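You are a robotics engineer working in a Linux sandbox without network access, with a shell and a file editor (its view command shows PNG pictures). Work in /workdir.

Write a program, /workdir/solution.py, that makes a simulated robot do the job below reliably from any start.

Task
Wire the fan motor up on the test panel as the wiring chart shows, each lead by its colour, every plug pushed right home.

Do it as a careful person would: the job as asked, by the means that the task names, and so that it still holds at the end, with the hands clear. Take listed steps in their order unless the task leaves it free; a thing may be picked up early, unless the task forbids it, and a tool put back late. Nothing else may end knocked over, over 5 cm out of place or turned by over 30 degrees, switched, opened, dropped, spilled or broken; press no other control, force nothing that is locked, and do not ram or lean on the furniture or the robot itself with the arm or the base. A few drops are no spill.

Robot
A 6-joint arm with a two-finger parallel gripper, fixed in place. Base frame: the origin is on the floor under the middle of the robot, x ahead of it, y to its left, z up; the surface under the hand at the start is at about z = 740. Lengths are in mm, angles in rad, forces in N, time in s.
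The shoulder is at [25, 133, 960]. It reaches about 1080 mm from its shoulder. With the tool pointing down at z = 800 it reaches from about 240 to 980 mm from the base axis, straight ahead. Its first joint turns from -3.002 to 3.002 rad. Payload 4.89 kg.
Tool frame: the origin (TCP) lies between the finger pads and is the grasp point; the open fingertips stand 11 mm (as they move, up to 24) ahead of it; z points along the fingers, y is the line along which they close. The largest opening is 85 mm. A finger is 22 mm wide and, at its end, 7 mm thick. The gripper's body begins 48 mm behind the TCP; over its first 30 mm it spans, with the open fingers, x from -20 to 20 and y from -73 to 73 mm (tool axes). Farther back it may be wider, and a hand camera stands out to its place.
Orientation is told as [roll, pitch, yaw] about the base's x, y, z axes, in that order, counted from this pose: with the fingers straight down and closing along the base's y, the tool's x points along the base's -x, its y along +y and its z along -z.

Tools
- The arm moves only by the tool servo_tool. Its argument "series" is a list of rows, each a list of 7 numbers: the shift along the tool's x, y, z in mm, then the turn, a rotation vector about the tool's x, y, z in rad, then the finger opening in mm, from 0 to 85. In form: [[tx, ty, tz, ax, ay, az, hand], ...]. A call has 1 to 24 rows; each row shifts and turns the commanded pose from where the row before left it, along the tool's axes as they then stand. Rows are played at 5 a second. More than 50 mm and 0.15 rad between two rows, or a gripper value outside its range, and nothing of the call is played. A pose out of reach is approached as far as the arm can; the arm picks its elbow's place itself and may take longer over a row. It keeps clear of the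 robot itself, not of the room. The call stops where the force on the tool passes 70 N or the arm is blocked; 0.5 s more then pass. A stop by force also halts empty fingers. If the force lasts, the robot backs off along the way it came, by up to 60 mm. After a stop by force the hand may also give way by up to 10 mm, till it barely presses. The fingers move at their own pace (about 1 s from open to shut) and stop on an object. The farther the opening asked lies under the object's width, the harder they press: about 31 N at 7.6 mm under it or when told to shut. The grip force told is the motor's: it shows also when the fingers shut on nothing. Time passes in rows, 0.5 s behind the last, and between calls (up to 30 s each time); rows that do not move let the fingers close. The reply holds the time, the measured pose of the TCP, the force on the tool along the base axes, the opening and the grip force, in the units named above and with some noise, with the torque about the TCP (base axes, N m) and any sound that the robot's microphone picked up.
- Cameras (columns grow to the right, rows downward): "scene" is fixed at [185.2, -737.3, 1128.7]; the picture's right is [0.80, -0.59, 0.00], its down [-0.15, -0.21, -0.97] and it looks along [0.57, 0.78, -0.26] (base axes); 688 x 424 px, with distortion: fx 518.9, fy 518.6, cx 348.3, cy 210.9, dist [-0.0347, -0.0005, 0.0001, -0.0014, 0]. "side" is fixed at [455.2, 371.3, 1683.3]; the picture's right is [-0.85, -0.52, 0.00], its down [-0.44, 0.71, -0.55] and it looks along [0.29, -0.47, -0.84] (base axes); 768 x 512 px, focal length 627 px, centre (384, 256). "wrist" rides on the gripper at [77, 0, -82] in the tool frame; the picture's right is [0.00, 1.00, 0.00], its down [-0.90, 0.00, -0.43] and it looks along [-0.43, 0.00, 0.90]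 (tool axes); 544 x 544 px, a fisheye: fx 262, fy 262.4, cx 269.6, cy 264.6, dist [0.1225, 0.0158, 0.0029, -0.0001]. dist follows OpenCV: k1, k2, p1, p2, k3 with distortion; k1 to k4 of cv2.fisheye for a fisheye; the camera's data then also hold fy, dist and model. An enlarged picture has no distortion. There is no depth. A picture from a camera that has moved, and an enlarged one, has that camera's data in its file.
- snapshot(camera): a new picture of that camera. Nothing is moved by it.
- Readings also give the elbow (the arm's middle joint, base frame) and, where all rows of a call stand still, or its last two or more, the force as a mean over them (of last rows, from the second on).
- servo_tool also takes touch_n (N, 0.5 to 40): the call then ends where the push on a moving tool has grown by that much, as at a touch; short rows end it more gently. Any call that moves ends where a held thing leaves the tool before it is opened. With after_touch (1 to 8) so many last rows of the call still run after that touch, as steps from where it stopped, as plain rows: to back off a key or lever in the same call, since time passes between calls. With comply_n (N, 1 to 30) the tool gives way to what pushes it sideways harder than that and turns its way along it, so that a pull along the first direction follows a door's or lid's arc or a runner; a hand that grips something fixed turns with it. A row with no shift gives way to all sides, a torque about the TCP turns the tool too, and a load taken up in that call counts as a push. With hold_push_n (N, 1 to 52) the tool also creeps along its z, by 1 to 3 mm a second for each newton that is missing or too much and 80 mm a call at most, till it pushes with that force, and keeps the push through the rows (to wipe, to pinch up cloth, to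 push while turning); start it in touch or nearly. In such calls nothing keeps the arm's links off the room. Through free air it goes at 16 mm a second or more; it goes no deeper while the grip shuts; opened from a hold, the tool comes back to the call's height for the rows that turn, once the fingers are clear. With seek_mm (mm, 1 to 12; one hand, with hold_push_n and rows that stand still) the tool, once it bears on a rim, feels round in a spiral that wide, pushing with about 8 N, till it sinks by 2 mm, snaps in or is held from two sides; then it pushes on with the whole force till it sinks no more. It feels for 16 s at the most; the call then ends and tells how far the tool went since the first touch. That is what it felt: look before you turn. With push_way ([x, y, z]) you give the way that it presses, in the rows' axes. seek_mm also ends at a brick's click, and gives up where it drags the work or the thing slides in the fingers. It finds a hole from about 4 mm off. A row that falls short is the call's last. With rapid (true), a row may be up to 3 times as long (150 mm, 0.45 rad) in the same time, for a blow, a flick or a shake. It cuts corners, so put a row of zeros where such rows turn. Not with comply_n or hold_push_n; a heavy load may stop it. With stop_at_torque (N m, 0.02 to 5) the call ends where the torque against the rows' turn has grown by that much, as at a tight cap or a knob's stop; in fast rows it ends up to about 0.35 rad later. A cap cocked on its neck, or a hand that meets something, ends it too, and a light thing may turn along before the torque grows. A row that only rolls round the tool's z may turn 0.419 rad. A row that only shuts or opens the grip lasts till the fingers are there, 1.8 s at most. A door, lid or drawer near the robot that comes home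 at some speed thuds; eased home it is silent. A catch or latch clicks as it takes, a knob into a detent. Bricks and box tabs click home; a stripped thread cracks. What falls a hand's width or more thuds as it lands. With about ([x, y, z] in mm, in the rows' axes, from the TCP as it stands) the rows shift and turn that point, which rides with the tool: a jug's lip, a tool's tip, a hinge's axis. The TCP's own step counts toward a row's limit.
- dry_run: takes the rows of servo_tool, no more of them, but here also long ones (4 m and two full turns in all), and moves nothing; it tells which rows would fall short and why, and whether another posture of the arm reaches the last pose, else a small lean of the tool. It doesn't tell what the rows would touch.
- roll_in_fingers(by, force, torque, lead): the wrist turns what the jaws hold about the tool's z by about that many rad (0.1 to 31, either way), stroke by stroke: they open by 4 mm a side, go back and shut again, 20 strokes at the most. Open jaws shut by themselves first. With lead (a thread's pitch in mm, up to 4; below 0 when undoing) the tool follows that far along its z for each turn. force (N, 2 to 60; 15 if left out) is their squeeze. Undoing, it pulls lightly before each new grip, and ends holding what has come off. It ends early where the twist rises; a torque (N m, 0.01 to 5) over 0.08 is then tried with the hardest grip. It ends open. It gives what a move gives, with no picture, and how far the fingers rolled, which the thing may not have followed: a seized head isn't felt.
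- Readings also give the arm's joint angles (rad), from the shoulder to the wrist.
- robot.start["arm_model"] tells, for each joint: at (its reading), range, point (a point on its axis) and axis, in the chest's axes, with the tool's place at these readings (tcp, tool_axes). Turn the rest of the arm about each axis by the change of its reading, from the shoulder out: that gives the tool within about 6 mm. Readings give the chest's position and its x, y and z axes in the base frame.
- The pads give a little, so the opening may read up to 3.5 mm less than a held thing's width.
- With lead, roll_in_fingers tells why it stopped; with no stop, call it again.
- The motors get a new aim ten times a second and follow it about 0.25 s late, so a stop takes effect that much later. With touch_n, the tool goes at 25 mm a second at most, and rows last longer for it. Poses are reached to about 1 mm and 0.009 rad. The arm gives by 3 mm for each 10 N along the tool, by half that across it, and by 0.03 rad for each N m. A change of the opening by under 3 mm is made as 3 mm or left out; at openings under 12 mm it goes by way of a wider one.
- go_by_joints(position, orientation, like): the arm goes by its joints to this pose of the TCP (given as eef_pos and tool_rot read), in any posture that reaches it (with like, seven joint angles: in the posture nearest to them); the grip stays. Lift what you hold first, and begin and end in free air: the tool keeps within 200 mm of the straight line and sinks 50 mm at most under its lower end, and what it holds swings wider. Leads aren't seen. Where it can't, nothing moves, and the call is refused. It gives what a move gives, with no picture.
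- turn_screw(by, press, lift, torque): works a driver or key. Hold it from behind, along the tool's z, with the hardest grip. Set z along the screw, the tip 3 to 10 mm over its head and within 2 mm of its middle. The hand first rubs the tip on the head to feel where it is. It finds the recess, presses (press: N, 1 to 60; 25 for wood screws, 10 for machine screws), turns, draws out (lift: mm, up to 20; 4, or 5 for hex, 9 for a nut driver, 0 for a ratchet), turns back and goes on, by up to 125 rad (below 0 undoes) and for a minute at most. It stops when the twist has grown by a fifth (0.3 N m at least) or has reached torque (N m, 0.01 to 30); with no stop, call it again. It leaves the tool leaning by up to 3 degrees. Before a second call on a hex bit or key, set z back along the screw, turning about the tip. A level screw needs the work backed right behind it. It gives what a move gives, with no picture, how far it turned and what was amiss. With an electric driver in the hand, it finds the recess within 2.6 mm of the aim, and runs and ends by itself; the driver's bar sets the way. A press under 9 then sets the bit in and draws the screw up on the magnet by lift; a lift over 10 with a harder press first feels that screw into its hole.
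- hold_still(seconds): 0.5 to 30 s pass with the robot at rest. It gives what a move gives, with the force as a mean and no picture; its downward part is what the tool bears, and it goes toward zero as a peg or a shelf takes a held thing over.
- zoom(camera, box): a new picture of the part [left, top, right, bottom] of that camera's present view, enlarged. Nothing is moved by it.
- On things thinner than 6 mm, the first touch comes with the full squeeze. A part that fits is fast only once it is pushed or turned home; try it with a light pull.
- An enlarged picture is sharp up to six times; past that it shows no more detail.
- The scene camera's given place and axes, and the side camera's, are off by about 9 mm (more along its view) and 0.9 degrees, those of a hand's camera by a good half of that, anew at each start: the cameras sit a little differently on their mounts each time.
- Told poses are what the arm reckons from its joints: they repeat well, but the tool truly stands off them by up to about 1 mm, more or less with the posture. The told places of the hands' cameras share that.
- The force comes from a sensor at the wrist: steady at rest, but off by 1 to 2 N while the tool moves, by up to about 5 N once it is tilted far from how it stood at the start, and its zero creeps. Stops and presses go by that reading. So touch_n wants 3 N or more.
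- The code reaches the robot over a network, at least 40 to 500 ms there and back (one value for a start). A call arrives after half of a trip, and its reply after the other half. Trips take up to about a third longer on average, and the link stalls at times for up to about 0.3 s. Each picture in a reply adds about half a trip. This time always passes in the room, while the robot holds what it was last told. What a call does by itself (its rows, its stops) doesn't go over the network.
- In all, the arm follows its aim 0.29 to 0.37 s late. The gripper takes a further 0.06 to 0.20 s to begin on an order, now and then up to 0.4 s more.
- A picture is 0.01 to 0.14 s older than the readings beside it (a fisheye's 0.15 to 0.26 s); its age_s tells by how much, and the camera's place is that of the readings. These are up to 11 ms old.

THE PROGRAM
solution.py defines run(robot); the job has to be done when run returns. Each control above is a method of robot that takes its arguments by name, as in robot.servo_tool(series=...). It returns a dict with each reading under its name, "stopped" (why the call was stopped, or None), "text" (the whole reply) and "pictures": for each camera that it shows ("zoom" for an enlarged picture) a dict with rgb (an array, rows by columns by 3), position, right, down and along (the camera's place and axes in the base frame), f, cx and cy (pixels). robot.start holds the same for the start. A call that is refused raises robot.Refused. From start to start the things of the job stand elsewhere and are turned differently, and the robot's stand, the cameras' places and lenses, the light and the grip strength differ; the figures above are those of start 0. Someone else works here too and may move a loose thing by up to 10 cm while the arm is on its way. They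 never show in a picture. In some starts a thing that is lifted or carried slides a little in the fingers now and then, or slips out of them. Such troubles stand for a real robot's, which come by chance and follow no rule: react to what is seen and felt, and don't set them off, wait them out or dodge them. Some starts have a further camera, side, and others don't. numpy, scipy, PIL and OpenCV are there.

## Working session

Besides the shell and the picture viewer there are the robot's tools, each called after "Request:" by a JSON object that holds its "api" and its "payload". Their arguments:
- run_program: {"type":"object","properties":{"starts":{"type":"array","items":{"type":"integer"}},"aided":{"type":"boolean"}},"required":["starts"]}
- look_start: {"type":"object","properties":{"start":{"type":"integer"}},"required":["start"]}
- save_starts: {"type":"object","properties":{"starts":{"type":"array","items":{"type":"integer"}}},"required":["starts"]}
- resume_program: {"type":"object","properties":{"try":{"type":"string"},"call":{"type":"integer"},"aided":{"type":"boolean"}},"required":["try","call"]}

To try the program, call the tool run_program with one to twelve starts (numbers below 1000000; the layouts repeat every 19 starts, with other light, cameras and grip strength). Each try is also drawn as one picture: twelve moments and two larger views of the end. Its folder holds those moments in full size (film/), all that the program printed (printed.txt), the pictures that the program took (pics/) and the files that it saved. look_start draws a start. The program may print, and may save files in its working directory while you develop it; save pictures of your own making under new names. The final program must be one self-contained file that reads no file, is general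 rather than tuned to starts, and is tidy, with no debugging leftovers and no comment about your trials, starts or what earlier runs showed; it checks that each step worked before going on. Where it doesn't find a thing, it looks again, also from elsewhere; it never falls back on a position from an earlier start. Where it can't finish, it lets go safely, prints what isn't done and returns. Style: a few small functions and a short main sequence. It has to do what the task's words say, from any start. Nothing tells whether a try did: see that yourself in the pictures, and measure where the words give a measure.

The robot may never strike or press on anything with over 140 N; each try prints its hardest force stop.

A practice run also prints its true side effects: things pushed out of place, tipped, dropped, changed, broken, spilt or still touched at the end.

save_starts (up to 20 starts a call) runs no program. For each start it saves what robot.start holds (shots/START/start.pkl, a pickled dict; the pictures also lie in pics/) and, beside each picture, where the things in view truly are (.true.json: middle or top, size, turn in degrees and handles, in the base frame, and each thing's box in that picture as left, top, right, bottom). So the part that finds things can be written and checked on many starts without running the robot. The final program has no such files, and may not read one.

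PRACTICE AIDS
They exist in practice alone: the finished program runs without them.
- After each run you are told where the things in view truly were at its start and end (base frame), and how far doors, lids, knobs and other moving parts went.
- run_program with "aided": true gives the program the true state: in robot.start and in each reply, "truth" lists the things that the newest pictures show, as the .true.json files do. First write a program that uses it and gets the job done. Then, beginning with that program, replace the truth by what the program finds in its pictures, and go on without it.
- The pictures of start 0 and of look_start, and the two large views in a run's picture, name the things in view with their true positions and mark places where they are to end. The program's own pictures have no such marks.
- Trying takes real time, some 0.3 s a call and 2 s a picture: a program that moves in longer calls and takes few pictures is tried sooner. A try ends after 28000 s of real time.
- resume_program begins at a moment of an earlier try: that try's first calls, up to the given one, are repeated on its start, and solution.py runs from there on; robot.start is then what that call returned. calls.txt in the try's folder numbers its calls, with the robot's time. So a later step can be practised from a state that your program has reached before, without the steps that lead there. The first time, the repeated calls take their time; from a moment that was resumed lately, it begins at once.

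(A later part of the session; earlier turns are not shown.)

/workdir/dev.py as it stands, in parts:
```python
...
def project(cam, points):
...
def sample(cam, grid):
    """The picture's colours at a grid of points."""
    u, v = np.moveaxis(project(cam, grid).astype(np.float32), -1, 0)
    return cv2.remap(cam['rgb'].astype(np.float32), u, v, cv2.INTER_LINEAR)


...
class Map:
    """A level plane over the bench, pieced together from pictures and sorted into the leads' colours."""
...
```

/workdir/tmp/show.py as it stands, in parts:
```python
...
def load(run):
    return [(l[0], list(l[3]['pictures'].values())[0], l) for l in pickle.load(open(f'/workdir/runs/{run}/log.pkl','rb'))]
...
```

```bash
cd /workdir; ls; ls runs; cat build.sh; cat src/1_base.py
```

```text
build.sh
cam.py
dev.py
final.py
lib0.py
pics
runs
shots
solution.py
src
start0
tmp
vis0.py
vis1.py
002_start0
003_start1
003_start16
003_start5
003_start7
004_start0
004_start2
004_start9
005_start0
006_start0
006_start11
006_start16
006_start5
007_start5
008_start5
009_start0
009_start11
010_start19
010_start21
010_start24
010_start26
010_start27
010_start30
010_start32
010_start35
010_start36
010_start37
#!/bin/bash
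cd /workdir; cat src/1_base.py src/2_see.py src/3_do.py > dev.py
grep -v '  #D$' dev.py > final.py
if [ "$1" = final ]; then cp final.py solution.py; else cp dev.py solution.py; fi
python3 -c "import dev, final" && wc -l final.py
"""Wire the fan motor on the test panel as the chart behind it shows.

Once the panel is found, all places are given in its frame: x into the panel (its face is at x = 0),
y to the left of the first socket and z up from the bench. Lengths are in mm, angles in rad.
"""
from itertools import combinations

import cv2
import numpy as np
from scipy import ndimage
from scipy.optimize import least_squares
from scipy.sparse.csgraph import connected_components, dijkstra
from scipy.spatial import cKDTree
from scipy.spatial.transform import Rotation
import pickle, time  #D

X, Y, Z = np.eye(3)
BENCH = 740.0                                                     # rough height of the bench in the base frame
SPACING = np.array([0, 50, 119, 165, 211, 284, 330, 376.0])       # of the sockets along the panel
SOCKETS = 36 * Z - SPACING[:, None] * Y
RADIUS, BARREL, PIN = 7.25, 28.0, 16.0                            # of a plug
FINGERTIP, PAD = 24.0, 11.0                                       # its reach past the TCP, and its half width
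LEAN = 0.15                                                       # keeps the hand back from the panel
CLEAR = 135.0                                                     # fingertips this high pass over the panel
GUARD = 5.0                                                       # newtons that end a move near the leads
HAND = np.array([[x, side * y, z] for side in (-1, 1) for x, y, z in
                 [(11, 18, 24), (-11, 18, 24), (13, 55, -45), (-13, 55, -45), (95, 25, -70)]])
# Hue (degrees), its tolerance and the half strength of each lead's colour, all relative to the bench top.
PAINTS = {'red': (4, 17, 0.55), 'black': (46, 27, 0.125), 'yellow': (-67, 32, 0.36), 'blue': (112, 28, 0.36)}
# The same colours on the chart, relative to its paper.
INKS = {'red': (0.85, 0.25, 0.25), 'black': (0.22, 0.22, 0.22), 'yellow': (0.95, 0.8, 0.25), 'blue': (0.22, 0.38, 0.75)}
LOG, STATE = [], {}  #D
np.set_printoptions(precision=1, suppress=True, linewidth=200)  #D
def say(*s):  #D
    if 'out' in STATE: print('%4d %5.0f' % (STATE['n'], STATE['arm'].last['t']), *[round(float(v), 2) if isinstance(v, (float, np.floating)) else v for v in s], file=STATE['out'], flush=True)  #D
def truth(colour):  #D
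    a = STATE['arm']  #D
    return [(a.turn.T @ (np.array(t['centre']) - a.origin), t['yaw'] + 90, t['tilt']) for t in STATE.get('truth', []) if t['name'] == colour + ' plug']  #D
def keep(name, c, **extra):  #D
    if 'out' in STATE: LOG.append(dict(name=name, c=c, n=STATE['n'], pose=STATE['arm'].pose, truth={k: truth(k) for k in PAINTS}, **extra))  #D
class Spy:  #D
    def __init__(s, robot): s.robot = robot  #D
    def __getattr__(s, name):  #D
        f = getattr(s.robot, name)  #D
        if name in ('start', 'Refused'): return f  #D
        def call(**k):  #D
            r = f(**k); STATE['n'] += 1  #D
            if name in ('zoom', 'snapshot'): STATE['truth'] = r.get('truth', [])  #D
            if r.get('heard') or r.get('stopped'): say('     !', r.get('heard') or '', (r.get('stopped') or '')[:90])  #D
            return r  #D
        return call  #D


# ---------------------------------------------------------------- geometry and cameras

def heading(yaw):
    return np.array([np.cos(yaw), np.sin(yaw), 0.0])


def wrap(angle, period=2 * np.pi):
    return (angle + period / 2) % period - period / 2


def aim(yaw=0.0, lean=0.0, roll=0.0):
    """Tool axes with the fingers down, leaning towards the heading."""
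    return Rotation.from_euler('xyz', [roll, -lean, yaw]).as_matrix() @ np.diag([-1.0, 1.0, -1.0])


def over(point, R, height):
    """The TCP that has the fingertips' lowest edge at this height over the point."""
    return np.r_[point[:2], height + PAD * abs(R[2, 0])] - FINGERTIP * R[:, 2]


def project(cam, points):
    x, y, z = np.moveaxis((points - cam['position']) @ cam['axes'], -1, 0)
    if cam.get('model') == 'fisheye':
        r = np.hypot(x, y) + 1e-9
        angle = np.arctan2(r, z)
        z = r / (angle * np.polyval([*cam['dist'][::-1], 1], angle ** 2))
    return np.stack([cam['f'] * x / z + cam['cx'], cam.get('fy', cam['f']) * y / z + cam['cy']], -1)


def on_level(cam, pixels, height):
    """Where the fisheye's rays through these pixels meet a level plane."""
    u, v = ((pixels - [cam['cx'], cam['cy']]) / [cam['f'], cam['fy']]).T
    r, angles = np.hypot(u, v) + 1e-9, np.linspace(0, 1.5, 600)
    angle = np.interp(r, angles * np.polyval([*cam['dist'][::-1], 1], angles ** 2), angles)
    rays = np.c_[u, v, r / np.tan(angle)] @ cam['axes'].T
    return cam['position'] + rays * (height - cam['position'][2]) / np.minimum(rays[:, 2:], -1e-6)


def sample(cam, grid):
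    """The picture's colours at a grid of points."""
    u, v = np.moveaxis(project(cam, grid).astype(np.float32), -1, 0)
    return cv2.remap(cam['rgb'].astype(np.float32), u, v, cv2.INTER_LINEAR)


def remount(cam, error):
    """The camera shifted and turned on its mount."""
    return dict(cam, position=cam['position'] + cam['axes'] @ error[:3],
                axes=cam['axes'] @ Rotation.from_rotvec(error[3:6]).as_matrix())


# ---------------------------------------------------------------- the arm

class Arm:
    """The robot with its wrist camera, worked in a frame that can be set to the panel's."""

    def __init__(self, robot):
        self.robot, self.last, self.hand, self.snapped = robot, robot.start, 85.0, False
        self.origin, self.turn, self.mount = np.zeros(3), np.eye(3), np.zeros(6)
        (p, R), cam = self.pose, self.camera(robot.start['pictures']['wrist'])
        self.lens = dict(cam, position=R.T @ (cam['position'] - p), axes=R.T @ cam['axes'])

    @property
    def pose(self):
        R = Rotation.from_euler('xyz', self.last['tool_rot']).as_matrix() @ aim()
        return self.turn.T @ (self.last['eef_pos'] - self.origin), self.turn.T @ R

    @property
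    def force(self):
        return self.turn.T @ self.last.get('mean force', self.last['ft_force'])

    @property
    def height(self):
        p, R = self.pose
        return p[2] - over(p, R, 0)[2]

    def rows(self, way, step=45.0, turn=0.13):
        (p, R), rows = self.pose, []
        for q, S in way:
            w = Rotation.from_matrix(R.T @ S).as_rotvec()
            n = int(np.ceil(max(1, np.linalg.norm(q - p) / step, np.linalg.norm(w) / turn)))
            for i in range(n):
                axes = R @ Rotation.from_rotvec(w * i / n).as_matrix()
                rows.append(np.r_[axes.T @ (q - p) / n, w / n, self.hand].tolist())
            p, R = q, S
        return rows

    def play(self, rows, **options):
        """Run the rows; False if something stopped them."""
        for i in range(0, len(rows), 24):
            self.last = self.robot.servo_tool(series=rows[i:i + 24], **options)
            self.snapped |= 'snap' in str(self.last.get('heard'))
            if self.last['stopped']:
                return False
        return True

    def go(self, *way, step=45.0, **options):
        return self.play(self.rows(way, step), **options)

    def nudge(self, shift, steps=1, **options):
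        """Shift the commanded pose, then stand still for a mean of the force."""
        row = np.r_[self.pose[1].T @ shift / steps, 0, 0, 0, self.hand].tolist()
        return self.play([row] * steps + [[0.0] * 6 + [self.hand]] * 2, **options)

    def grip(self, opening):
        self.hand = float(opening)
        self.play([[0.0] * 6 + [self.hand]])
        return self.last['opening']

    def reaches(self, *way):
        return not self.robot.dry_run(series=self.rows(way, 150.0, 0.5)).get('would fall short')

    def rise(self):
        p, R = self.pose
        if self.height < CLEAR - 5:
            self.go((over(p + FINGERTIP * R[:, 2], R, CLEAR), R))

    def hover(self, place, R=aim()):
        """Bring the camera to this place."""
        self.rise()
        self.go((place - R @ self.lens['position'], R))

    def camera(self, picture):
        axes = np.array([picture['right'], picture['down'], picture['along']]).T
        cam = dict(picture, position=self.turn.T @ (picture['position'] - self.origin), axes=self.turn.T @ axes)
        return remount(cam, self.mount)

    def look(self):
        self.last = self.robot.hold_still(seconds=0.6)
        return self.camera(self.robot.snapshot(camera='wrist')['pictures']['wrist'])

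    def zoom(self, targets, size):
        """Enlarged pictures, each showing about this far around its target."""
        self.last = self.robot.hold_still(seconds=0.6)
        (p, R), cams = self.pose, []
        cam = remount(dict(self.lens, position=p + R @ self.lens['position'], axes=R @ self.lens['axes']), self.mount)
        for target in targets:
            half = cam['f'] * size / np.linalg.norm(target - cam['position'])
            middle = np.clip(project(cam, target), half, len(cam['rgb']) - half)
            box = [int(v) for v in (*(middle - half), *(middle + half))]
            cams.append(self.camera(self.robot.zoom(camera='wrist', box=box)['pictures']['zoom']))
        return cams


# ---------------------------------------------------------------- the panel and its chart

def match_socket(cam, guess, yaw, reach, cell):
    """How well and where a socket's rings show on the panel's face near the guess."""
    def ticks(half):
        return np.arange(-half, half + cell / 2, cell)

    def peak(a, b, c):
        return np.clip(0.5 * (a - c) / min(a - 2 * b + c, -1e-9), -1, 1)

    r = np.hypot(*np.meshgrid(ticks(9), ticks(9)))
    rings = np.select([r < 2.4, (r > 4.5) & (r < 7.5)], [0.1, 0.7], 1.0).astype(np.float32)
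    blur = max(0.3, 0.7 * np.linalg.norm(guess - cam['position']) / cam['f'])
    left, g = heading(yaw + np.pi / 2), ticks(9 + reach)
    face = sample(cam, guess + g[None, :, None] * left + g[:, None, None] * Z).mean(2)
    fit = cv2.matchTemplate(face, cv2.GaussianBlur(rings, (0, 0), blur / cell), cv2.TM_CCOEFF_NORMED)
    j, i = np.add(np.unravel_index(fit[1:-1, 1:-1].argmax(), np.subtract(fit.shape, 2)), 1)
    u, v = np.array([i + peak(*fit[j, i - 1:i + 2]), j + peak(*fit[j - 1:j + 2, i])]) * cell - reach
    return fit[j, i], guess + u * left + v * Z


def spot_panel(cam):
    """The first socket and the heading of the row of sockets in one picture, or None."""
    grey = np.log(cam['rgb'].mean(2).astype(np.float32) + 10)
    dark = cv2.GaussianBlur(grey, (0, 0), 2.5) - cv2.GaussianBlur(grey, (0, 0), 1.0)
    level = BENCH + SOCKETS[0, 2]
    spots = on_level(cam, np.argwhere((dark == ndimage.maximum_filter(dark, 5)) & (dark > 0.04))[:, ::-1], level)
    spots = [p for p in spots if np.linalg.norm(p - cam['position']) < 700 and p[0] > cam['position'][0] + 80]
    matches = sorted((match_socket(cam, p, 0, 1.5, 0.5) for p in spots), key=lambda m: -m[0])[:20]
    spots = [complex(*on_level(cam, project(cam, p[None]), level)[0, :2]) for fit, p in matches if fit > 0.6]
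    best, panel = 5.0, None
    for a, b in combinations(sorted(spots, key=lambda p: -p.imag), 2):
        for i, j in combinations(SPACING, 2):
            step = (b - a) / (j - i)
            row = a + step * (SPACING - i)
            votes = np.clip(1 - (abs(row[:, None] - spots).min(1) / 10) ** 2, 0, 1).sum()
            if votes > best and abs(abs(step) - 1) < 0.06 and abs(np.angle(step * 1j)) < 0.7:
                best, panel = votes, np.array([row[0].real, row[0].imag, level, np.angle(step * 1j)])
    return panel


def adjust(cams, panel):
    """Fit the camera's mount and the panel's place to the sockets in all pictures; None if they disagree."""
    def row(x):
        return x[6:9] + SPACING[:, None] * heading(x[9] - np.pi / 2)

    def misses(x):
        return np.concatenate([x[:3] / 100, x[3:6] * 5] + [
            (project(remount(cam, x), row(x)[k]) - pixel) * np.linalg.norm(row(x)[k] - cam['position']) / cam['f']
            for cam, k, pixel in seen])

    x = np.r_[np.zeros(6), panel]
    for reach, cell in ((14, 0.5), (6, 0.5), (2, 0.25)):
        found = [(cam, k, *match_socket(remount(cam, x), p, x[9], reach, cell))
                 for cam in cams for k, p in enumerate(row(x))]
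        seen = [(cam, k, project(remount(cam, x), p)) for cam, k, fit, p in found if fit > 0.85]
        result = least_squares(misses, x, loss='soft_l1', f_scale=0.5, x_scale='jac')
        x = result.x
    say('adjust', x[:3], x[3:6] * 1000, x[6:9], x[9] * 1000, len(seen), result.fun.std())  #D
    return x if len(seen) >= 20 and result.fun.std() < 0.5 else None


def find_panel(arm):
    """Find the sockets, measure them from several sides and make the panel's frame the arm's."""
    views = [((-170, 170, 120), (-0.6, 0.7)), ((-170, 100, 160), (0, 0.3)), ((-200, 0, 130), (0, 0.7, 0.5)),
             ((-200, 0, 130), (0, 0.7, -0.5)), ((-170, -170, 120), (0.6, 0.7)), ((-150, -60, 100), (0, 0.5))]
    for x, y, yaw in ((510, 70, 0), (440, 150, 0.2), (560, -20, -0.2), (400, 0, 0)):
        arm.hover(np.array([x, y, BENCH + 225]), aim(yaw, 0.95))
        cams = [arm.look()]
        keep('over', cams[0])  #D
        panel = spot_panel(cams[0])
        if panel is None:
            continue
        turn = Rotation.from_rotvec(panel[3] * Z).as_matrix()
        for offset, angles in views:
            arm.hover(panel[:3] + turn @ (offset - SPACING.mean() * Y), turn @ aim(*angles))
            cams.append(arm.look())
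            keep('cal', cams[-1])  #D
        fit = adjust(cams, panel)
        if fit is not None:
            arm.mount, arm.origin = fit[:6], fit[6:9] - SOCKETS[0]
            arm.turn = Rotation.from_rotvec(fit[9] * Z).as_matrix()
            return True
    return False


def chart_colours(cam):
    """The colours of the chart's row of terminal dots, which is spaced like the sockets."""
    up, across = np.mgrid[120:260, -260:320]
    sheet = sample(cam, 57 * X - across[..., None] * Y + up[..., None] * np.array([0.461, 0, 0.887]))
    sheet /= np.percentile(sheet[:45, 130:450], 70, axis=(0, 1))
    ink = 1 - sheet.min(2)
    dots = cv2.morphologyEx(ink, cv2.MORPH_OPEN, cv2.getStructuringElement(cv2.MORPH_ELLIPSE, (9, 9)))
    dots = cv2.GaussianBlur(dots, (0, 0), 3) - cv2.GaussianBlur(dots, (0, 0), 10)
    rows = [(first + scale * SPACING).astype(int) for first in range(200) for scale in np.arange(0.8, 1.0, 0.01)]
    scores = np.array([dots[:, row].sum(1) for row in rows])
    n, line = np.unravel_index(scores.argmax(), scores.shape)
    tones = cv2.blur(sheet, (5, 5))[line, rows[n]]
    say('chart', line, rows[n], scores.max(), (tones * 100).round().astype(int).tolist())  #D
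    return [min(INKS, key=lambda colour: np.linalg.norm(tone - INKS[colour])) for tone in tones]


def read_chart(arm):
    """The pair of sockets for each colour, from left to right, or None."""
    for y, lean in ((-40, 1.05), (-110, 1.15), (20, 1.0)):
        arm.hover(np.array([-210.0, y, 240]), aim(0, lean))
        cam = arm.look()
        keep('chart', cam)  #D
        colours = chart_colours(cam)
        if all(colours.count(colour) == 2 for colour in INKS):
            return {colour: [k for k, c in enumerate(colours) if c == colour] for colour in colours}
    return None
```

```bash
cd /workdir; cat src/2_see.py
```

```text
# ---------------------------------------------------------------- seeing the leads

def tint(rgb):
    """Red over green, blue over green and brightness, as logarithms: shade leaves the first two alone."""
    red, green, blue = np.moveaxis(np.log(rgb + 8.0), -1, 0)
    return np.stack([red - green, blue - green, green], -1).astype(np.float32)


def shares(tints):
    """How surely each tint, taken relative to the bench, is each colour. Brass counts as yellow."""
    red, blue, light = np.moveaxis(tints, -1, 0)
    strength, hue = np.hypot(red, blue), np.degrees(np.arctan2(blue, red))
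    share = {colour: np.clip((spread - abs(hue - middle)) / 8 + 0.5, 0, 1) * np.clip(strength / half - 0.5, 0, 1)
             for colour, (middle, spread, half) in PAINTS.items()}
    share['black'] *= (strength < 0.5) * np.clip((0.6 - light) / 0.3, 0, 1)
    return share


class Map:
    """A level plane over the bench, pieced together from pictures and sorted into the leads' colours."""

    def __init__(self, cams, low, high, cell, level=RADIUS):
        self.low, self.cell = np.array(low[:2]), cell
        x, y = np.mgrid[low[0]:high[0]:cell, low[1]:high[1]:cell]
        self.points = np.stack([x, y, np.full(x.shape, level)], -1)
        bench = (x < -10) | (x < 45) & ((y > 55) | (y < -460))
        nearest, tints, stride = np.full(x.shape, np.inf), np.zeros(x.shape + (3,), np.float32), int(6 / cell)
        for cam in cams:
            pixels, rays = project(cam, self.points), (self.points - cam['position']) @ cam['axes']
            distance = np.linalg.norm(rays, axis=-1)
            seen = bench & (pixels > 1).all(-1) & (pixels < len(cam['rgb']) - 2).all(-1)
            seen &= (rays[..., 1] < 0.1 * rays[..., 2]) & (rays[..., 2] > 0.5 * distance)    # not behind the fingers
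            if seen.any():
                own = tint(cv2.GaussianBlur(sample(cam, self.points), (0, 0), 0.7))
                coarse = np.where(seen[..., None], own, np.median(own[seen], 0))[::stride, ::stride]
                own -= cv2.resize(ndimage.median_filter(coarse, (13, 13, 1)), x.shape[::-1])
                seen &= distance < nearest
                nearest[seen], tints[seen] = distance[seen], own[seen]
        self.seen, self.share, self.mask = np.isfinite(nearest), shares(tints), {}
        for colour, share in self.share.items():
            labels = ndimage.label(share > 0.5)[0]
            self.mask[colour] = (labels > 0) & (np.bincount(labels.ravel())[labels] * cell ** 2 > 130)

    def others(self, colour):
        return np.any([mask for c, mask in self.mask.items() if c != colour], 0)

    def grow(self, mask, margin):
        return ndimage.distance_transform_edt(~mask) * self.cell <= margin if mask.any() else mask

    def mean(self, layer, poses, along, across):
        """The layer's mean over a grid of points laid out from each pose (x, y, yaw)."""
        poses = np.asarray(poses)[..., None]
        grid = np.add.outer(along, 1j * np.asarray(across)).ravel()
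        points = poses[..., 0, :] + 1j * poses[..., 1, :] + grid * np.exp(1j * poses[..., 2, :])
        cells = [(points.real - self.low[0]) / self.cell, (points.imag - self.low[1]) / self.cell]
        return ndimage.map_coordinates(layer.astype(np.float32), cells, order=1).mean(-1)

    def free(self, colour, pose, half_width, ahead):
        """Whether the fingers have room beside this pose, with no other lead across it."""
        lanes = np.arange(half_width + 4, 20.0, 1.5)
        beside = self.mean(self.mask[colour], pose, np.arange(-16, 9, 2), np.r_[lanes, -lanes])
        near = self.mean(self.others(colour), pose, np.arange(-18, 13, 2), np.arange(-20, 21, 2))
        across = self.mean(self.others(colour), pose, np.arange(-26, ahead, 2), np.arange(-6, 7, 2))
        return beside < 0.03 and near + across < 0.01


def best_pose(score, pose, reach, turn):
    """The pose (x, y, yaw) near the given one that scores best, and its score."""
    for turns in (37, 9, 9):
        steps = np.linspace(-reach, reach, 7)
        poses = pose + np.stack(np.meshgrid(steps, steps, np.linspace(-turn, turn, turns)), -1).reshape(-1, 3)
        scores = score(poses)
        pose, reach, turn = poses[scores.argmax()], reach / 3, 3 * turn / turns
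    return np.r_[pose[:2], wrap(pose[2])], scores.max()


def find_plugs(m, colour, least):
    """The poses of the loose plugs of one colour (barrel's middle, pin's heading), the surest first."""
    own, brass = (ndimage.gaussian_filter(m.share[c], 0.8 / m.cell) for c in (colour, 'yellow'))

    def score(poses):
        barrel = m.mean(own, poses, np.linspace(-13, 13, 9), [-6, -2, 2, 6])
        around = (m.mean(own, poses, np.linspace(-12, 12, 5), [-11, -8.5, 8.5, 11])
                  + m.mean(own, poses, [-18, -15.5, 15.5, 18], [-6, 6]))
        pin = m.mean(brass, poses, [18, 22, 26], [0]) - m.mean(brass, poses, [35, 39, 43], [0])
        return barrel - 0.5 * around + 0.35 * (pin + m.mean(own, poses, [-18, -23, -28, -33], [0]))

    thick = ndimage.gaussian_filter(own, 5 / m.cell)
    peaks = (thick == ndimage.maximum_filter(thick, int(15 / m.cell))) & (thick > 0.5)
    fits = [best_pose(score, np.r_[p[:2], 0], 8, np.pi) for p in m.points[peaks][np.argsort(-thick[peaks])][:12]]
    plugs = []
    for pose, value in sorted(fits, key=lambda fit: -fit[1]):
        if value > least and all(np.linalg.norm((pose - other)[:2]) > 12 for other in plugs):
            plugs.append(pose)
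    say('  plugs', colour, [(p * [1, 1, 57.3], round(float(v), 2)) for p, v in sorted(fits, key=lambda fit: -fit[1])[:3] if v > 0.5])  #D
    return plugs


def trace(m, colour, socket=None):
    """Poses (x, y, yaw) every 5 mm along a lead, from its socket if it has one."""
    points = m.points[::2, ::2, :2][m.mask[colour][::2, ::2]]
    if len(points) < 50:
        return np.zeros((0, 3))
    tree = cKDTree(points)
    hops = tree.sparse_distance_matrix(tree, 28).tocsr().power(1.5)
    labels = connected_components(hops, directed=False)[1]
    start = np.argmax(labels == np.bincount(labels).argmax()) if socket is None else tree.query(socket[:2])[1]
    for _ in range(2 if socket is None else 1):
        costs, before = dijkstra(hops, indices=start, return_predecessors=True)
        start = np.where(np.isfinite(costs), costs, 0).argmax()
    chain = [start]
    while before[chain[0]] >= 0:
        chain.insert(0, before[chain[0]])
    line = ndimage.gaussian_filter1d(points[chain], 2, axis=0, mode='nearest')
    length = np.r_[0, np.cumsum(np.linalg.norm(np.diff(line, axis=0), axis=1))]
    x, y = (np.interp(np.arange(0, length[-1] + 10, 5), length, v) for v in line.T)
    return np.c_[x, y, np.arctan2(np.gradient(y), np.gradient(x))]


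def survey(arm, attempt):
    """Map the bench in front of the panel, from a slightly different place at each attempt."""
    arm.hover(np.array([-275.0, (-150, -230, -70)[attempt % 3], 480]))
    cams = arm.zoom([np.array([x, y, 0.0]) for x in (-115, -370) for y in (180, -125, -430)], 175)
    keep('survey', cams)  #D
    return Map(cams, (-500, -585), (45, 340), 1.0)


def close_look(arm, place, level=RADIUS):
    """Map a small patch from straight above."""
    target = np.r_[place[:2], level]
    arm.hover(np.array([min(place[0], -20), place[1], CLEAR + 110]))
    cam, = arm.zoom([target], 65)
    keep('close', cam, target=target)  #D
    return Map([cam], target - 65, target + 65, 0.5, level)


def plug_gap(arm, colour, socket):
    """How far the plug in this socket stands out from the panel's face, or None if there is none."""
    m = close_look(arm, socket - 25 * X, socket[2])
    own = ndimage.gaussian_filter(m.share[colour], 1.0)
    gaps, sides = np.meshgrid(np.arange(-3, 14, 0.25), np.arange(-2.5, 2.6, 0.5))
    poses = np.c_[-BARREL - gaps.ravel(), socket[1] + sides.ravel(), 0 * gaps.ravel()]
    shoulder = (m.mean(own, poses, np.arange(0.5, 6), [-5.8, 5.8]) - m.mean(own, poses, -np.arange(0.5, 6), [-5.8, 5.8])
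                + m.mean(own, poses, np.arange(-8, 12, 2), [0]) - m.mean(own, poses, np.arange(0, 12, 2), [-9.5, 9.5]))
    say('  gap', colour, socket[1], gaps.flat[shoulder.argmax()], sides.flat[shoulder.argmax()], shoulder.max(), [t for t in truth(colour) if abs(t[0][1] - socket[1]) < 20])  #D
    return gaps.flat[shoulder.argmax()] if shoulder.max() > 1.3 else None


def held_plug(arm, tip):
    """Look at the plug in the fingers."""
    p, R = arm.pose
    cam, = arm.zoom([p + R @ (tip + 10 * X)], 28)
    keep('held', cam, tip=tip)  #D
    return tip, 0.0
```

```bash
cd /workdir; cat src/3_do.py; cat tmp/lib.py; cat tmp/sv.py
```

```text
# ---------------------------------------------------------------- handling the leads

def fits(point, R):
    """Whether the hand stays off the panel, the wall and the things beside the panel when it grips here."""
    x, y, z = (over(point, R, 0) + HAND @ R.T).T
    return ((x < -6) | (z > 125)).all() and -580 < y.min() and y.max() < 370


def let_go(arm):
    arm.grip(26)
    arm.rise()


def put_down(arm, *way):
    """Take what is held along the way as far as it goes freely, lower it and let go."""
    if arm.last['opening'] > 2.5:
        arm.go(*way, touch_n=GUARD)
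        p, R = arm.pose
        arm.go((over(p + FINGERTIP * R[:, 2], R, 1.5), R), touch_n=GUARD)
    let_go(arm)


def grasp(arm, point, R, width):
    """Set the fingertips on the bench astride the point and shut them; True if they hold this width."""
    way = [(over(point, R, height), R) for height in (CLEAR, 7, -2)]
    if not (fits(point, R) and arm.reaches(*way)):
        say('  out of reach', fits(point, R))  #D
        return False
    arm.hand = max(18.0, width + 8)
    arm.go(way[0])
    if arm.go(way[1], touch_n=GUARD):
        arm.go(way[2], step=1.5, touch_n=3.5)
    say('  down', arm.height, arm.force, arm.pose[0] - way[2][0])  #D
    if arm.height < 2.5:
        arm.nudge(0.7 * Z)
        arm.grip(0)
        say('  shut', arm.last['opening'], arm.last['grasp_force'], arm.height, arm.force)  #D
        if -2.5 < arm.last['opening'] - width < 1.5:
            return True
    let_go(arm)
    return False


def take_cable(arm, m, colour, line, wanted, new_heading, attempt):
    """Grip the cable at a free spot near the wanted index of its line.

    Returns the index and the tool axes that turn the cable there to the new heading, or None.
    """
    def tool_axes(yaw):
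        turn = np.clip(wrap(new_heading - yaw), -2, 2)
        middle = wrap(yaw + turn / 2, np.pi)
        return aim(middle - turn / 2), aim(middle + turn / 2)

    spots = [i for i in sorted(range(12, len(line) - 12), key=lambda i: abs(i - wanted))
             if m.free(colour, line[i], 4, 15) and fits(line[i], tool_axes(line[i, 2])[0])]
    say('  cable spots', len(line), wanted, spots[:12])  #D
    for i in spots[attempt % 3::5][:3]:
        near = close_look(arm, line[i])
        own = ndimage.gaussian_filter(near.share[colour], 3)
        pose, value = best_pose(lambda poses: near.mean(own, poses, np.arange(-12, 13, 4), [0])
                                - 0.01 * np.linalg.norm((poses - line[i])[:, :2], axis=1), line[i], 18, 0.6)
        R, turned = tool_axes(pose[2])
        say('  cable', i, line[i] * [1, 1, 57.3], pose * [1, 1, 57.3], value, near.free(colour, pose, 2.5, 15))  #D
        if value > 0.4 and near.free(colour, pose, 2.5, 15) and grasp(arm, pose, R, 4.5):
            return i, turned
    return None


def free_place(m, colour, sockets, keep_out):
    """The middle of the emptiest stretch of bench for a whole lead, near its sockets."""
    taken = m.grow(m.others(colour), 8) | keep_out
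    crowd = ndimage.uniform_filter(taken.astype(np.float32), (250, 150))
    x, y = m.points[..., 0], m.points[..., 1]
    cost = 20000 * crowd + np.hypot(x / 2, y - sockets[:, 1].mean())
    cost[(x > -200) | (x < -345) | (y > 220) | (y < -480)] = np.inf
    return m.points.reshape(-1, 3)[cost.argmin()] * [1, 1, 0]


def move_lead(arm, m, colour, sockets, keep_out, attempt):
    """Lift a loose lead by its middle and lay it down in a free place, plugs towards the panel."""
    line = trace(m, colour)
    if len(line) < 30:
        return
    bend = np.sign(wrap(np.diff(line[:, 2])).sum()) or 1
    place = free_place(m, colour, sockets, keep_out)
    say('move', colour, 'to', place, 'bend', bend)  #D
    held = take_cable(arm, m, colour, line, len(line) // 2, -bend * np.pi / 2, attempt)
    if held:
        (p, R), (i, turned) = arm.pose, held
        hang = min(5 * max(i, len(line) - i) + PIN, 300)
        lift = np.r_[min(p[0], -240), p[1]]
        first, last = place + 115 * X, place - 105 * X
        if arm.go((over(lift, R, 40), R), (over(lift, R, hang + 45), R), touch_n=GUARD):
            keep('film', arm.look())  #D
            put_down(arm, (over(first, turned, hang + 45), turned), (over(first, turned, hang + 5), turned),
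                     (over(last + 20 * X, turned, 25), turned), (over(last, turned, 10), turned))
        else:
            put_down(arm, (p + 10 * Z, R))


def move_end(arm, m, colour, plugged, empty, attempt):
    """Draw the loose end of a half plugged lead out into the open, as far as its slack allows."""
    line, side = trace(m, colour, plugged), np.sign(empty[1] - plugged[1])
    say('move end', colour)  #D
    held = take_cable(arm, m, colour, line, len(line) - 18, side * np.pi / 2, attempt)
    if held:
        (p, R), (i, turned) = arm.pose, held
        slack = min(5 * i, 300)
        place = plugged + slack * np.array([-0.77, side * (0.15, -0.1, 0.3)[attempt % 3], 0])
        put_down(arm, (over((p + place) / 2, R, 20), R), (over(place, turned, 60), turned))


def pick_plug(arm, colour, pose):
    """Look at the plug closely and grip its barrel; returns its tip in the tool frame, or None."""
    m = close_look(arm, pose)
    plugs = sorted(find_plugs(m, colour, 1.0), key=lambda plug: np.linalg.norm((plug - pose)[:2]))
    say('  truth', truth(colour), plugs and m.free(colour, plugs[0], RADIUS, 34))  #D
    if not plugs or not m.free(colour, plugs[0], RADIUS, 34):
        return None
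    middle, ahead = np.r_[plugs[0][:2], RADIUS], heading(plugs[0][2])
    if not grasp(arm, middle - 3.5 * ahead, aim(plugs[0][2], LEAN), 2 * RADIUS):
        return None
    p, R = arm.pose
    return R.T @ (middle + (BARREL / 2 + PIN) * ahead - p) * [1, 0, 1]


def press(arm, rest, travel):
    """Push the held plug in by small steps, giving way to side forces, till it snaps home."""
    end, swing = arm.pose[0][0] + travel, 1.5
    for _ in range(24):
        force = arm.force - rest
        say('    press', end - arm.pose[0][0], force, arm.pose[0][1:], arm.last['opening'])  #D
        if arm.snapped or force[0] < -30 or arm.pose[0][0] > end:
            break
        aside = np.clip(0.22 * force * (abs(force) > 1.2), -1.2, 1.2) * [0, 1, 1]
        if force[0] < -20:
            swing = -swing
            aside += swing * Z
        arm.nudge(aside + (0.7 if force[0] < -20 or np.hypot(*force[1:]) > 4 else 1.5) * X)
    if arm.snapped and arm.force[0] - rest[0] > -15:
        arm.nudge(1.5 * X)
    say('    pressed', arm.snapped, end - arm.pose[0][0], arm.force - rest)  #D
    arm.nudge(0.15 * min(arm.force[0] - rest[0], 0) * X)


def enter(arm, tip, R, socket):
    """Bring the pin into the socket's mouth; returns the force at rest in front of it, or None."""
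    def depth():
        return (arm.pose[0] + arm.pose[1] @ tip)[0]

    front = socket - 6 * X - R @ tip
    if not arm.go((front - 12 * X, R), (front, R), touch_n=GUARD):
        return None
    arm.nudge(0 * X)
    say('  front', front - arm.pose[0])  #D
    if np.linalg.norm((front - arm.pose[0])[1:]) > 0.4:
        arm.nudge(front - arm.pose[0])
    rest = arm.force
    say('  front', front - arm.pose[0], rest)  #D
    arm.nudge(12 * X, steps=9, touch_n=6)
    say('  enter', depth(), arm.force - rest)  #D
    if depth() < 3.5:
        keep('miss', arm.zoom([socket - 8 * X], 28)[0], tip=tip)  #D
        arm.play([[0.0] * 7] * 4, hold_push_n=10, seek_mm=4, push_way=(R.T @ X).tolist())
        say('  seek', depth(), arm.pose[0] - front, arm.last['opening'])  #D
    arm.nudge(0 * X)
    return rest if depth() > 3.5 else None


def plug_in(arm, tip, socket):
    """Carry the held plug to the socket and push it in; put it back if it sits badly in the fingers."""
    (start, grip), R = arm.pose, aim(0, LEAN)
    back = socket - start
    lifted = over(np.r_[min(start[0] + 15 * back[0] / np.linalg.norm(back), -90), start[1]], grip, 55)
    held_plug(arm, tip)  #D
    arm.snapped, rest = False, None
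    if arm.go((lifted, grip), (socket - 70 * X + 22 * Z - R @ tip, R), touch_n=GUARD) and arm.last['opening'] > 11:
        seen = held_plug(arm, tip)
        if seen is not None:
            tip, R = seen[0], aim(0, LEAN - seen[1])
            rest = enter(arm, tip, R, socket)
    if rest is None:
        p, R = arm.pose
        put_down(arm, (np.r_[min(p[0], -90), p[1], lifted[2]], R), (lifted, grip), (start + 10 * Z, grip))
        return False
    press(arm, rest, PIN + 4 - (arm.pose[0] + arm.pose[1] @ tip)[0])
    let_go(arm)
    return True


def push_home(arm, colour, socket):
    """Check that the plug is flush, pushing it from behind if not; returns its gap, or None for no plug."""
    gap = plug_gap(arm, colour, socket)
    for _ in range(3):
        if gap is None or gap < 2 and arm.snapped:
            break
        R, behind = aim(0, LEAN), socket - (BARREL + gap + PAD + 2) * X
        arm.hand, arm.snapped = 22.0, False
        arm.go((over(behind, R, CLEAR), R))
        if arm.go((over(behind, R, socket[2] - 10), R), touch_n=GUARD):
            arm.nudge(0 * X)
            rest = arm.force
            arm.grip(0)
            press(arm, rest, gap + 6)
        let_go(arm)
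        gap, arm.snapped = plug_gap(arm, colour, socket), True
    return gap


def next_plug(m, colour, sockets, empty):
    """The plug to take next, its socket and whether the lead lies well for that; None if a plug is missing."""
    plugs = [p for p in find_plugs(m, colour, 0.75) if p[0] < -35][:len(empty)]
    if len(plugs) < len(empty):
        return None
    if len(empty) == 1:
        return plugs[0], empty[0], True
    left, right = sorted(plugs, key=lambda p: -p[1])
    options = [(np.linalg.norm(partner[:2] - sockets[k, :2]) + 5 * max(0, 50 - side * (sockets[k, 1] - partner[1])), k, plug)
               for k, side, plug, partner in ((0, 1, left, right), (1, -1, right, left))]
    stretch, k, plug = min(options, key=lambda option: option[0])
    say('  stretch', stretch, k)  #D
    return plug, k, stretch < 300


def work_area(m, colour, sockets, with_lead):
    """The part of the map that the lead sweeps on its way to hanging from its sockets."""
    corners = [(x, y) for x in (0, -195) for y in (sockets[0, 1] + 15, sockets[1, 1] - 15)]
    points = np.vstack([corners, m.points[m.mask[colour] & with_lead][:, :2]])
    area = np.zeros(m.seen.shape, np.uint8)
    cv2.fillConvexPoly(area, cv2.convexHull((points - m.low)[:, ::-1].astype(np.int32)), 1)
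    return m.grow(area > 0, 10)


def wire(arm, colour, wiring, gaps):
    """Plug in both ends of one lead, first moving loose leads that are in its way."""
    sockets, moves, stuck = SOCKETS[wiring[colour]], dict.fromkeys(wiring, 0), False
    loose = [c for c, pair in wiring.items() if c != colour and all(gaps[k] is None for k in pair)]
    for attempt in range(16):
        empty = [i for i, k in enumerate(wiring[colour]) if gaps[k] is None]
        if not empty:
            return
        say('==', colour, attempt, empty)  #D
        m = survey(arm, attempt)
        plug, i, handy = next_plug(m, colour, sockets, empty) or (None, 0, False)
        if len(empty) == 2:
            wired = np.any([m.mask[c] & (c != colour and c not in loose) for c in wiring], 0)
            handy = handy and not (m.grow(wired, 5) & m.mask[colour]).any() or plug is not None and moves[colour] > 0
            area = work_area(m, colour, sockets, handy)
            in_way = [c for c in loose if moves[c] < 2 and (m.mask[c] & area).sum() > 20]
            if in_way or stuck or not handy:
                c = in_way[0] if in_way else colour
                move_lead(arm, m, c, SOCKETS[wiring[c]], area & bool(in_way), attempt)
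                moves[c], stuck = moves[c] + 1, False
                continue
        elif stuck or not handy:
            move_end(arm, m, colour, sockets[1 - empty[0]], sockets[empty[0]], attempt)
            stuck = False
            continue
        tip = pick_plug(arm, colour, plug)
        stuck = tip is None
        if not stuck and plug_in(arm, tip, sockets[i]):
            gaps[wiring[colour][i]] = push_home(arm, colour, sockets[i])


def run(robot):
    robot = Spy(robot); STATE.update(n=0, out=open('notes.txt', 'w'))  #D
    arm = Arm(robot)
    STATE['arm'] = arm  #D
    try:  #D
        main(arm)  #D
    finally:  #D
        pickle.dump(dict(log=LOG, frame=(arm.origin, arm.turn, arm.mount)), open('log.pkl', 'wb'))  #D
def main(arm):  #D
    wiring = find_panel(arm) and read_chart(arm)
    if not wiring:
        print('Nothing is wired: the panel or its chart could not be made out.')
        return
    gaps = [None] * len(SOCKETS)
    for _ in range(2):
        for colour in wiring:
            wire(arm, colour, wiring, gaps)
        say('== final check')  #D
        for colour, pair in wiring.items():
            for k in pair:
                arm.snapped = True
                gaps[k] = push_home(arm, colour, SOCKETS[k])
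        if None not in gaps:
            break
    arm.hover(np.array([-300.0, -170, 330]))
    keep('survey', [arm.look()])  #D
    for colour, pair in wiring.items():
        for k in pair:
            if gaps[k] is None or gaps[k] >= 2:
                print(f'Not done: the {colour} plug is not home in socket {k + 1} from the left.')
import dev as S, numpy as np, cv2, pickle, sys, time
from tmp.show import tile
COL={'red':(255,0,0),'yellow':(255,255,0),'blue':(0,80,255),'black':(255,255,255)}
def log(run,name=None):
    L=pickle.load(open(f'/workdir/runs/{run}/log.pkl','rb'))['log']
    return [l for l in L if name is None or l['name']==name]
def up(im): return np.ascontiguousarray(im[::-1,::-1])
def classes(m): return up(sum(m.share[c][...,None]*np.array(COL[c])*(0.4+0.6*m.mask[c][...,None]) for c in COL).clip(0,255).astype(np.uint8))
def photo(m,cams):
    d=np.array([np.linalg.norm(m.points-c['position'],axis=-1) for c in cams]).argmin(0)
    return up(np.choose(d[...,None],[S.sample(c,m.points) for c in cams]).clip(0,255).astype(np.uint8))
def smap(l): return S.Map(l['c'],(-500,-585),(45,340),1.0)
def label(im,s): cv2.putText(im,str(s),(5,25),0,0.9,(255,255,255),2); return im
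from tmp.lib import *
ims=[]; both=sys.argv[1]=='b'
for arg in sys.argv[2:]:
    run,ns=arg.split(':'); L=log(run,'survey')
    for n in ns.split(','):
        l=min(L,key=lambda l:abs(l['n']-int(n))); m=smap(l)
        ims.append(label(photo(m,l['c']),f"{run[4:]} {l['n']}"))
        if both: ims.append(classes(m))
tile(ims,4 if len(ims)>4 else 2,scale=0.5 if len(ims)>4 else 0.8)
```

```bash
cd /workdir; cat > tmp/lib.py <<'EOF'
import dev as S, numpy as np, cv2, pickle, sys, time
from tmp.show import tile
COL={'red':(255,0,0),'yellow':(255,255,0),'blue':(0,80,255),'black':(255,255,255)}
def log(run,name=None):
    L=pickle.load(open(f'/workdir/runs/{run}/log.pkl','rb'))['log']
    return [l for l in L if name is None or l['name']==name]
def up(im): return np.ascontiguousarray(im[::-1,::-1])
def classes(m): return up(sum(m.share[c][...,None]*np.array(COL[c])*(0.4+0.6*m.mask[c][...,None]) for c in COL).clip(0,255).astype(np.uint8))
def photo(m,cams):
    out=np.zeros(m.points.shape,np.float32); best=np.full(m.points.shape[:2],np.inf)
    for c in cams:
        px=S.project(c,m.points); d=np.linalg.norm(px-len(c['rgb'])/2,axis=-1)
        ok=(px>1).all(-1)&(px<len(c['rgb'])-2).all(-1)&(((m.points-c['position'])@c['axes'])[...,2]>0)&(d<best)
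        out[ok]=S.sample(c,m.points)[ok]; best[ok]=d[ok]
    return up(out.clip(0,255).astype(np.uint8))
def smap(l): return S.Map(l['c'],(-500,-585),(45,340),1.0)
def label(im,s): cv2.putText(im,str(s),(5,25),0,0.9,(255,255,255),2); return im
EOF
cat tmp/show.py; python3 -m tmp.sv p 010_start19:99 010_start21:99 010_start24:99 010_start30:99 010_start32:99 010_start35:99 010_start26:99 010_start27:99
```

```text
import sys, cv2, numpy as np, pickle
def load(run):
    return [(l[0], list(l[3]['pictures'].values())[0], l) for l in pickle.load(open(f'/workdir/runs/{run}/log.pkl','rb'))]
def tile(ims,n,out='/workdir/tmp/a.png',scale=1.0):
    h=max(i.shape[0] for i in ims); w=max(i.shape[1] for i in ims)
    ims=[cv2.copyMakeBorder(np.ascontiguousarray(i),0,h-i.shape[0],0,w-i.shape[1],0) for i in ims]
    while len(ims)%n: ims.append(np.zeros_like(ims[0]))
    m=np.vstack([np.hstack(ims[k:k+n]) for k in range(0,len(ims),n)])
    if scale!=1: m=cv2.resize(m,None,fx=scale,fy=scale,interpolation=cv2.INTER_AREA)
    cv2.imwrite(out,m[:,:,::-1])
```

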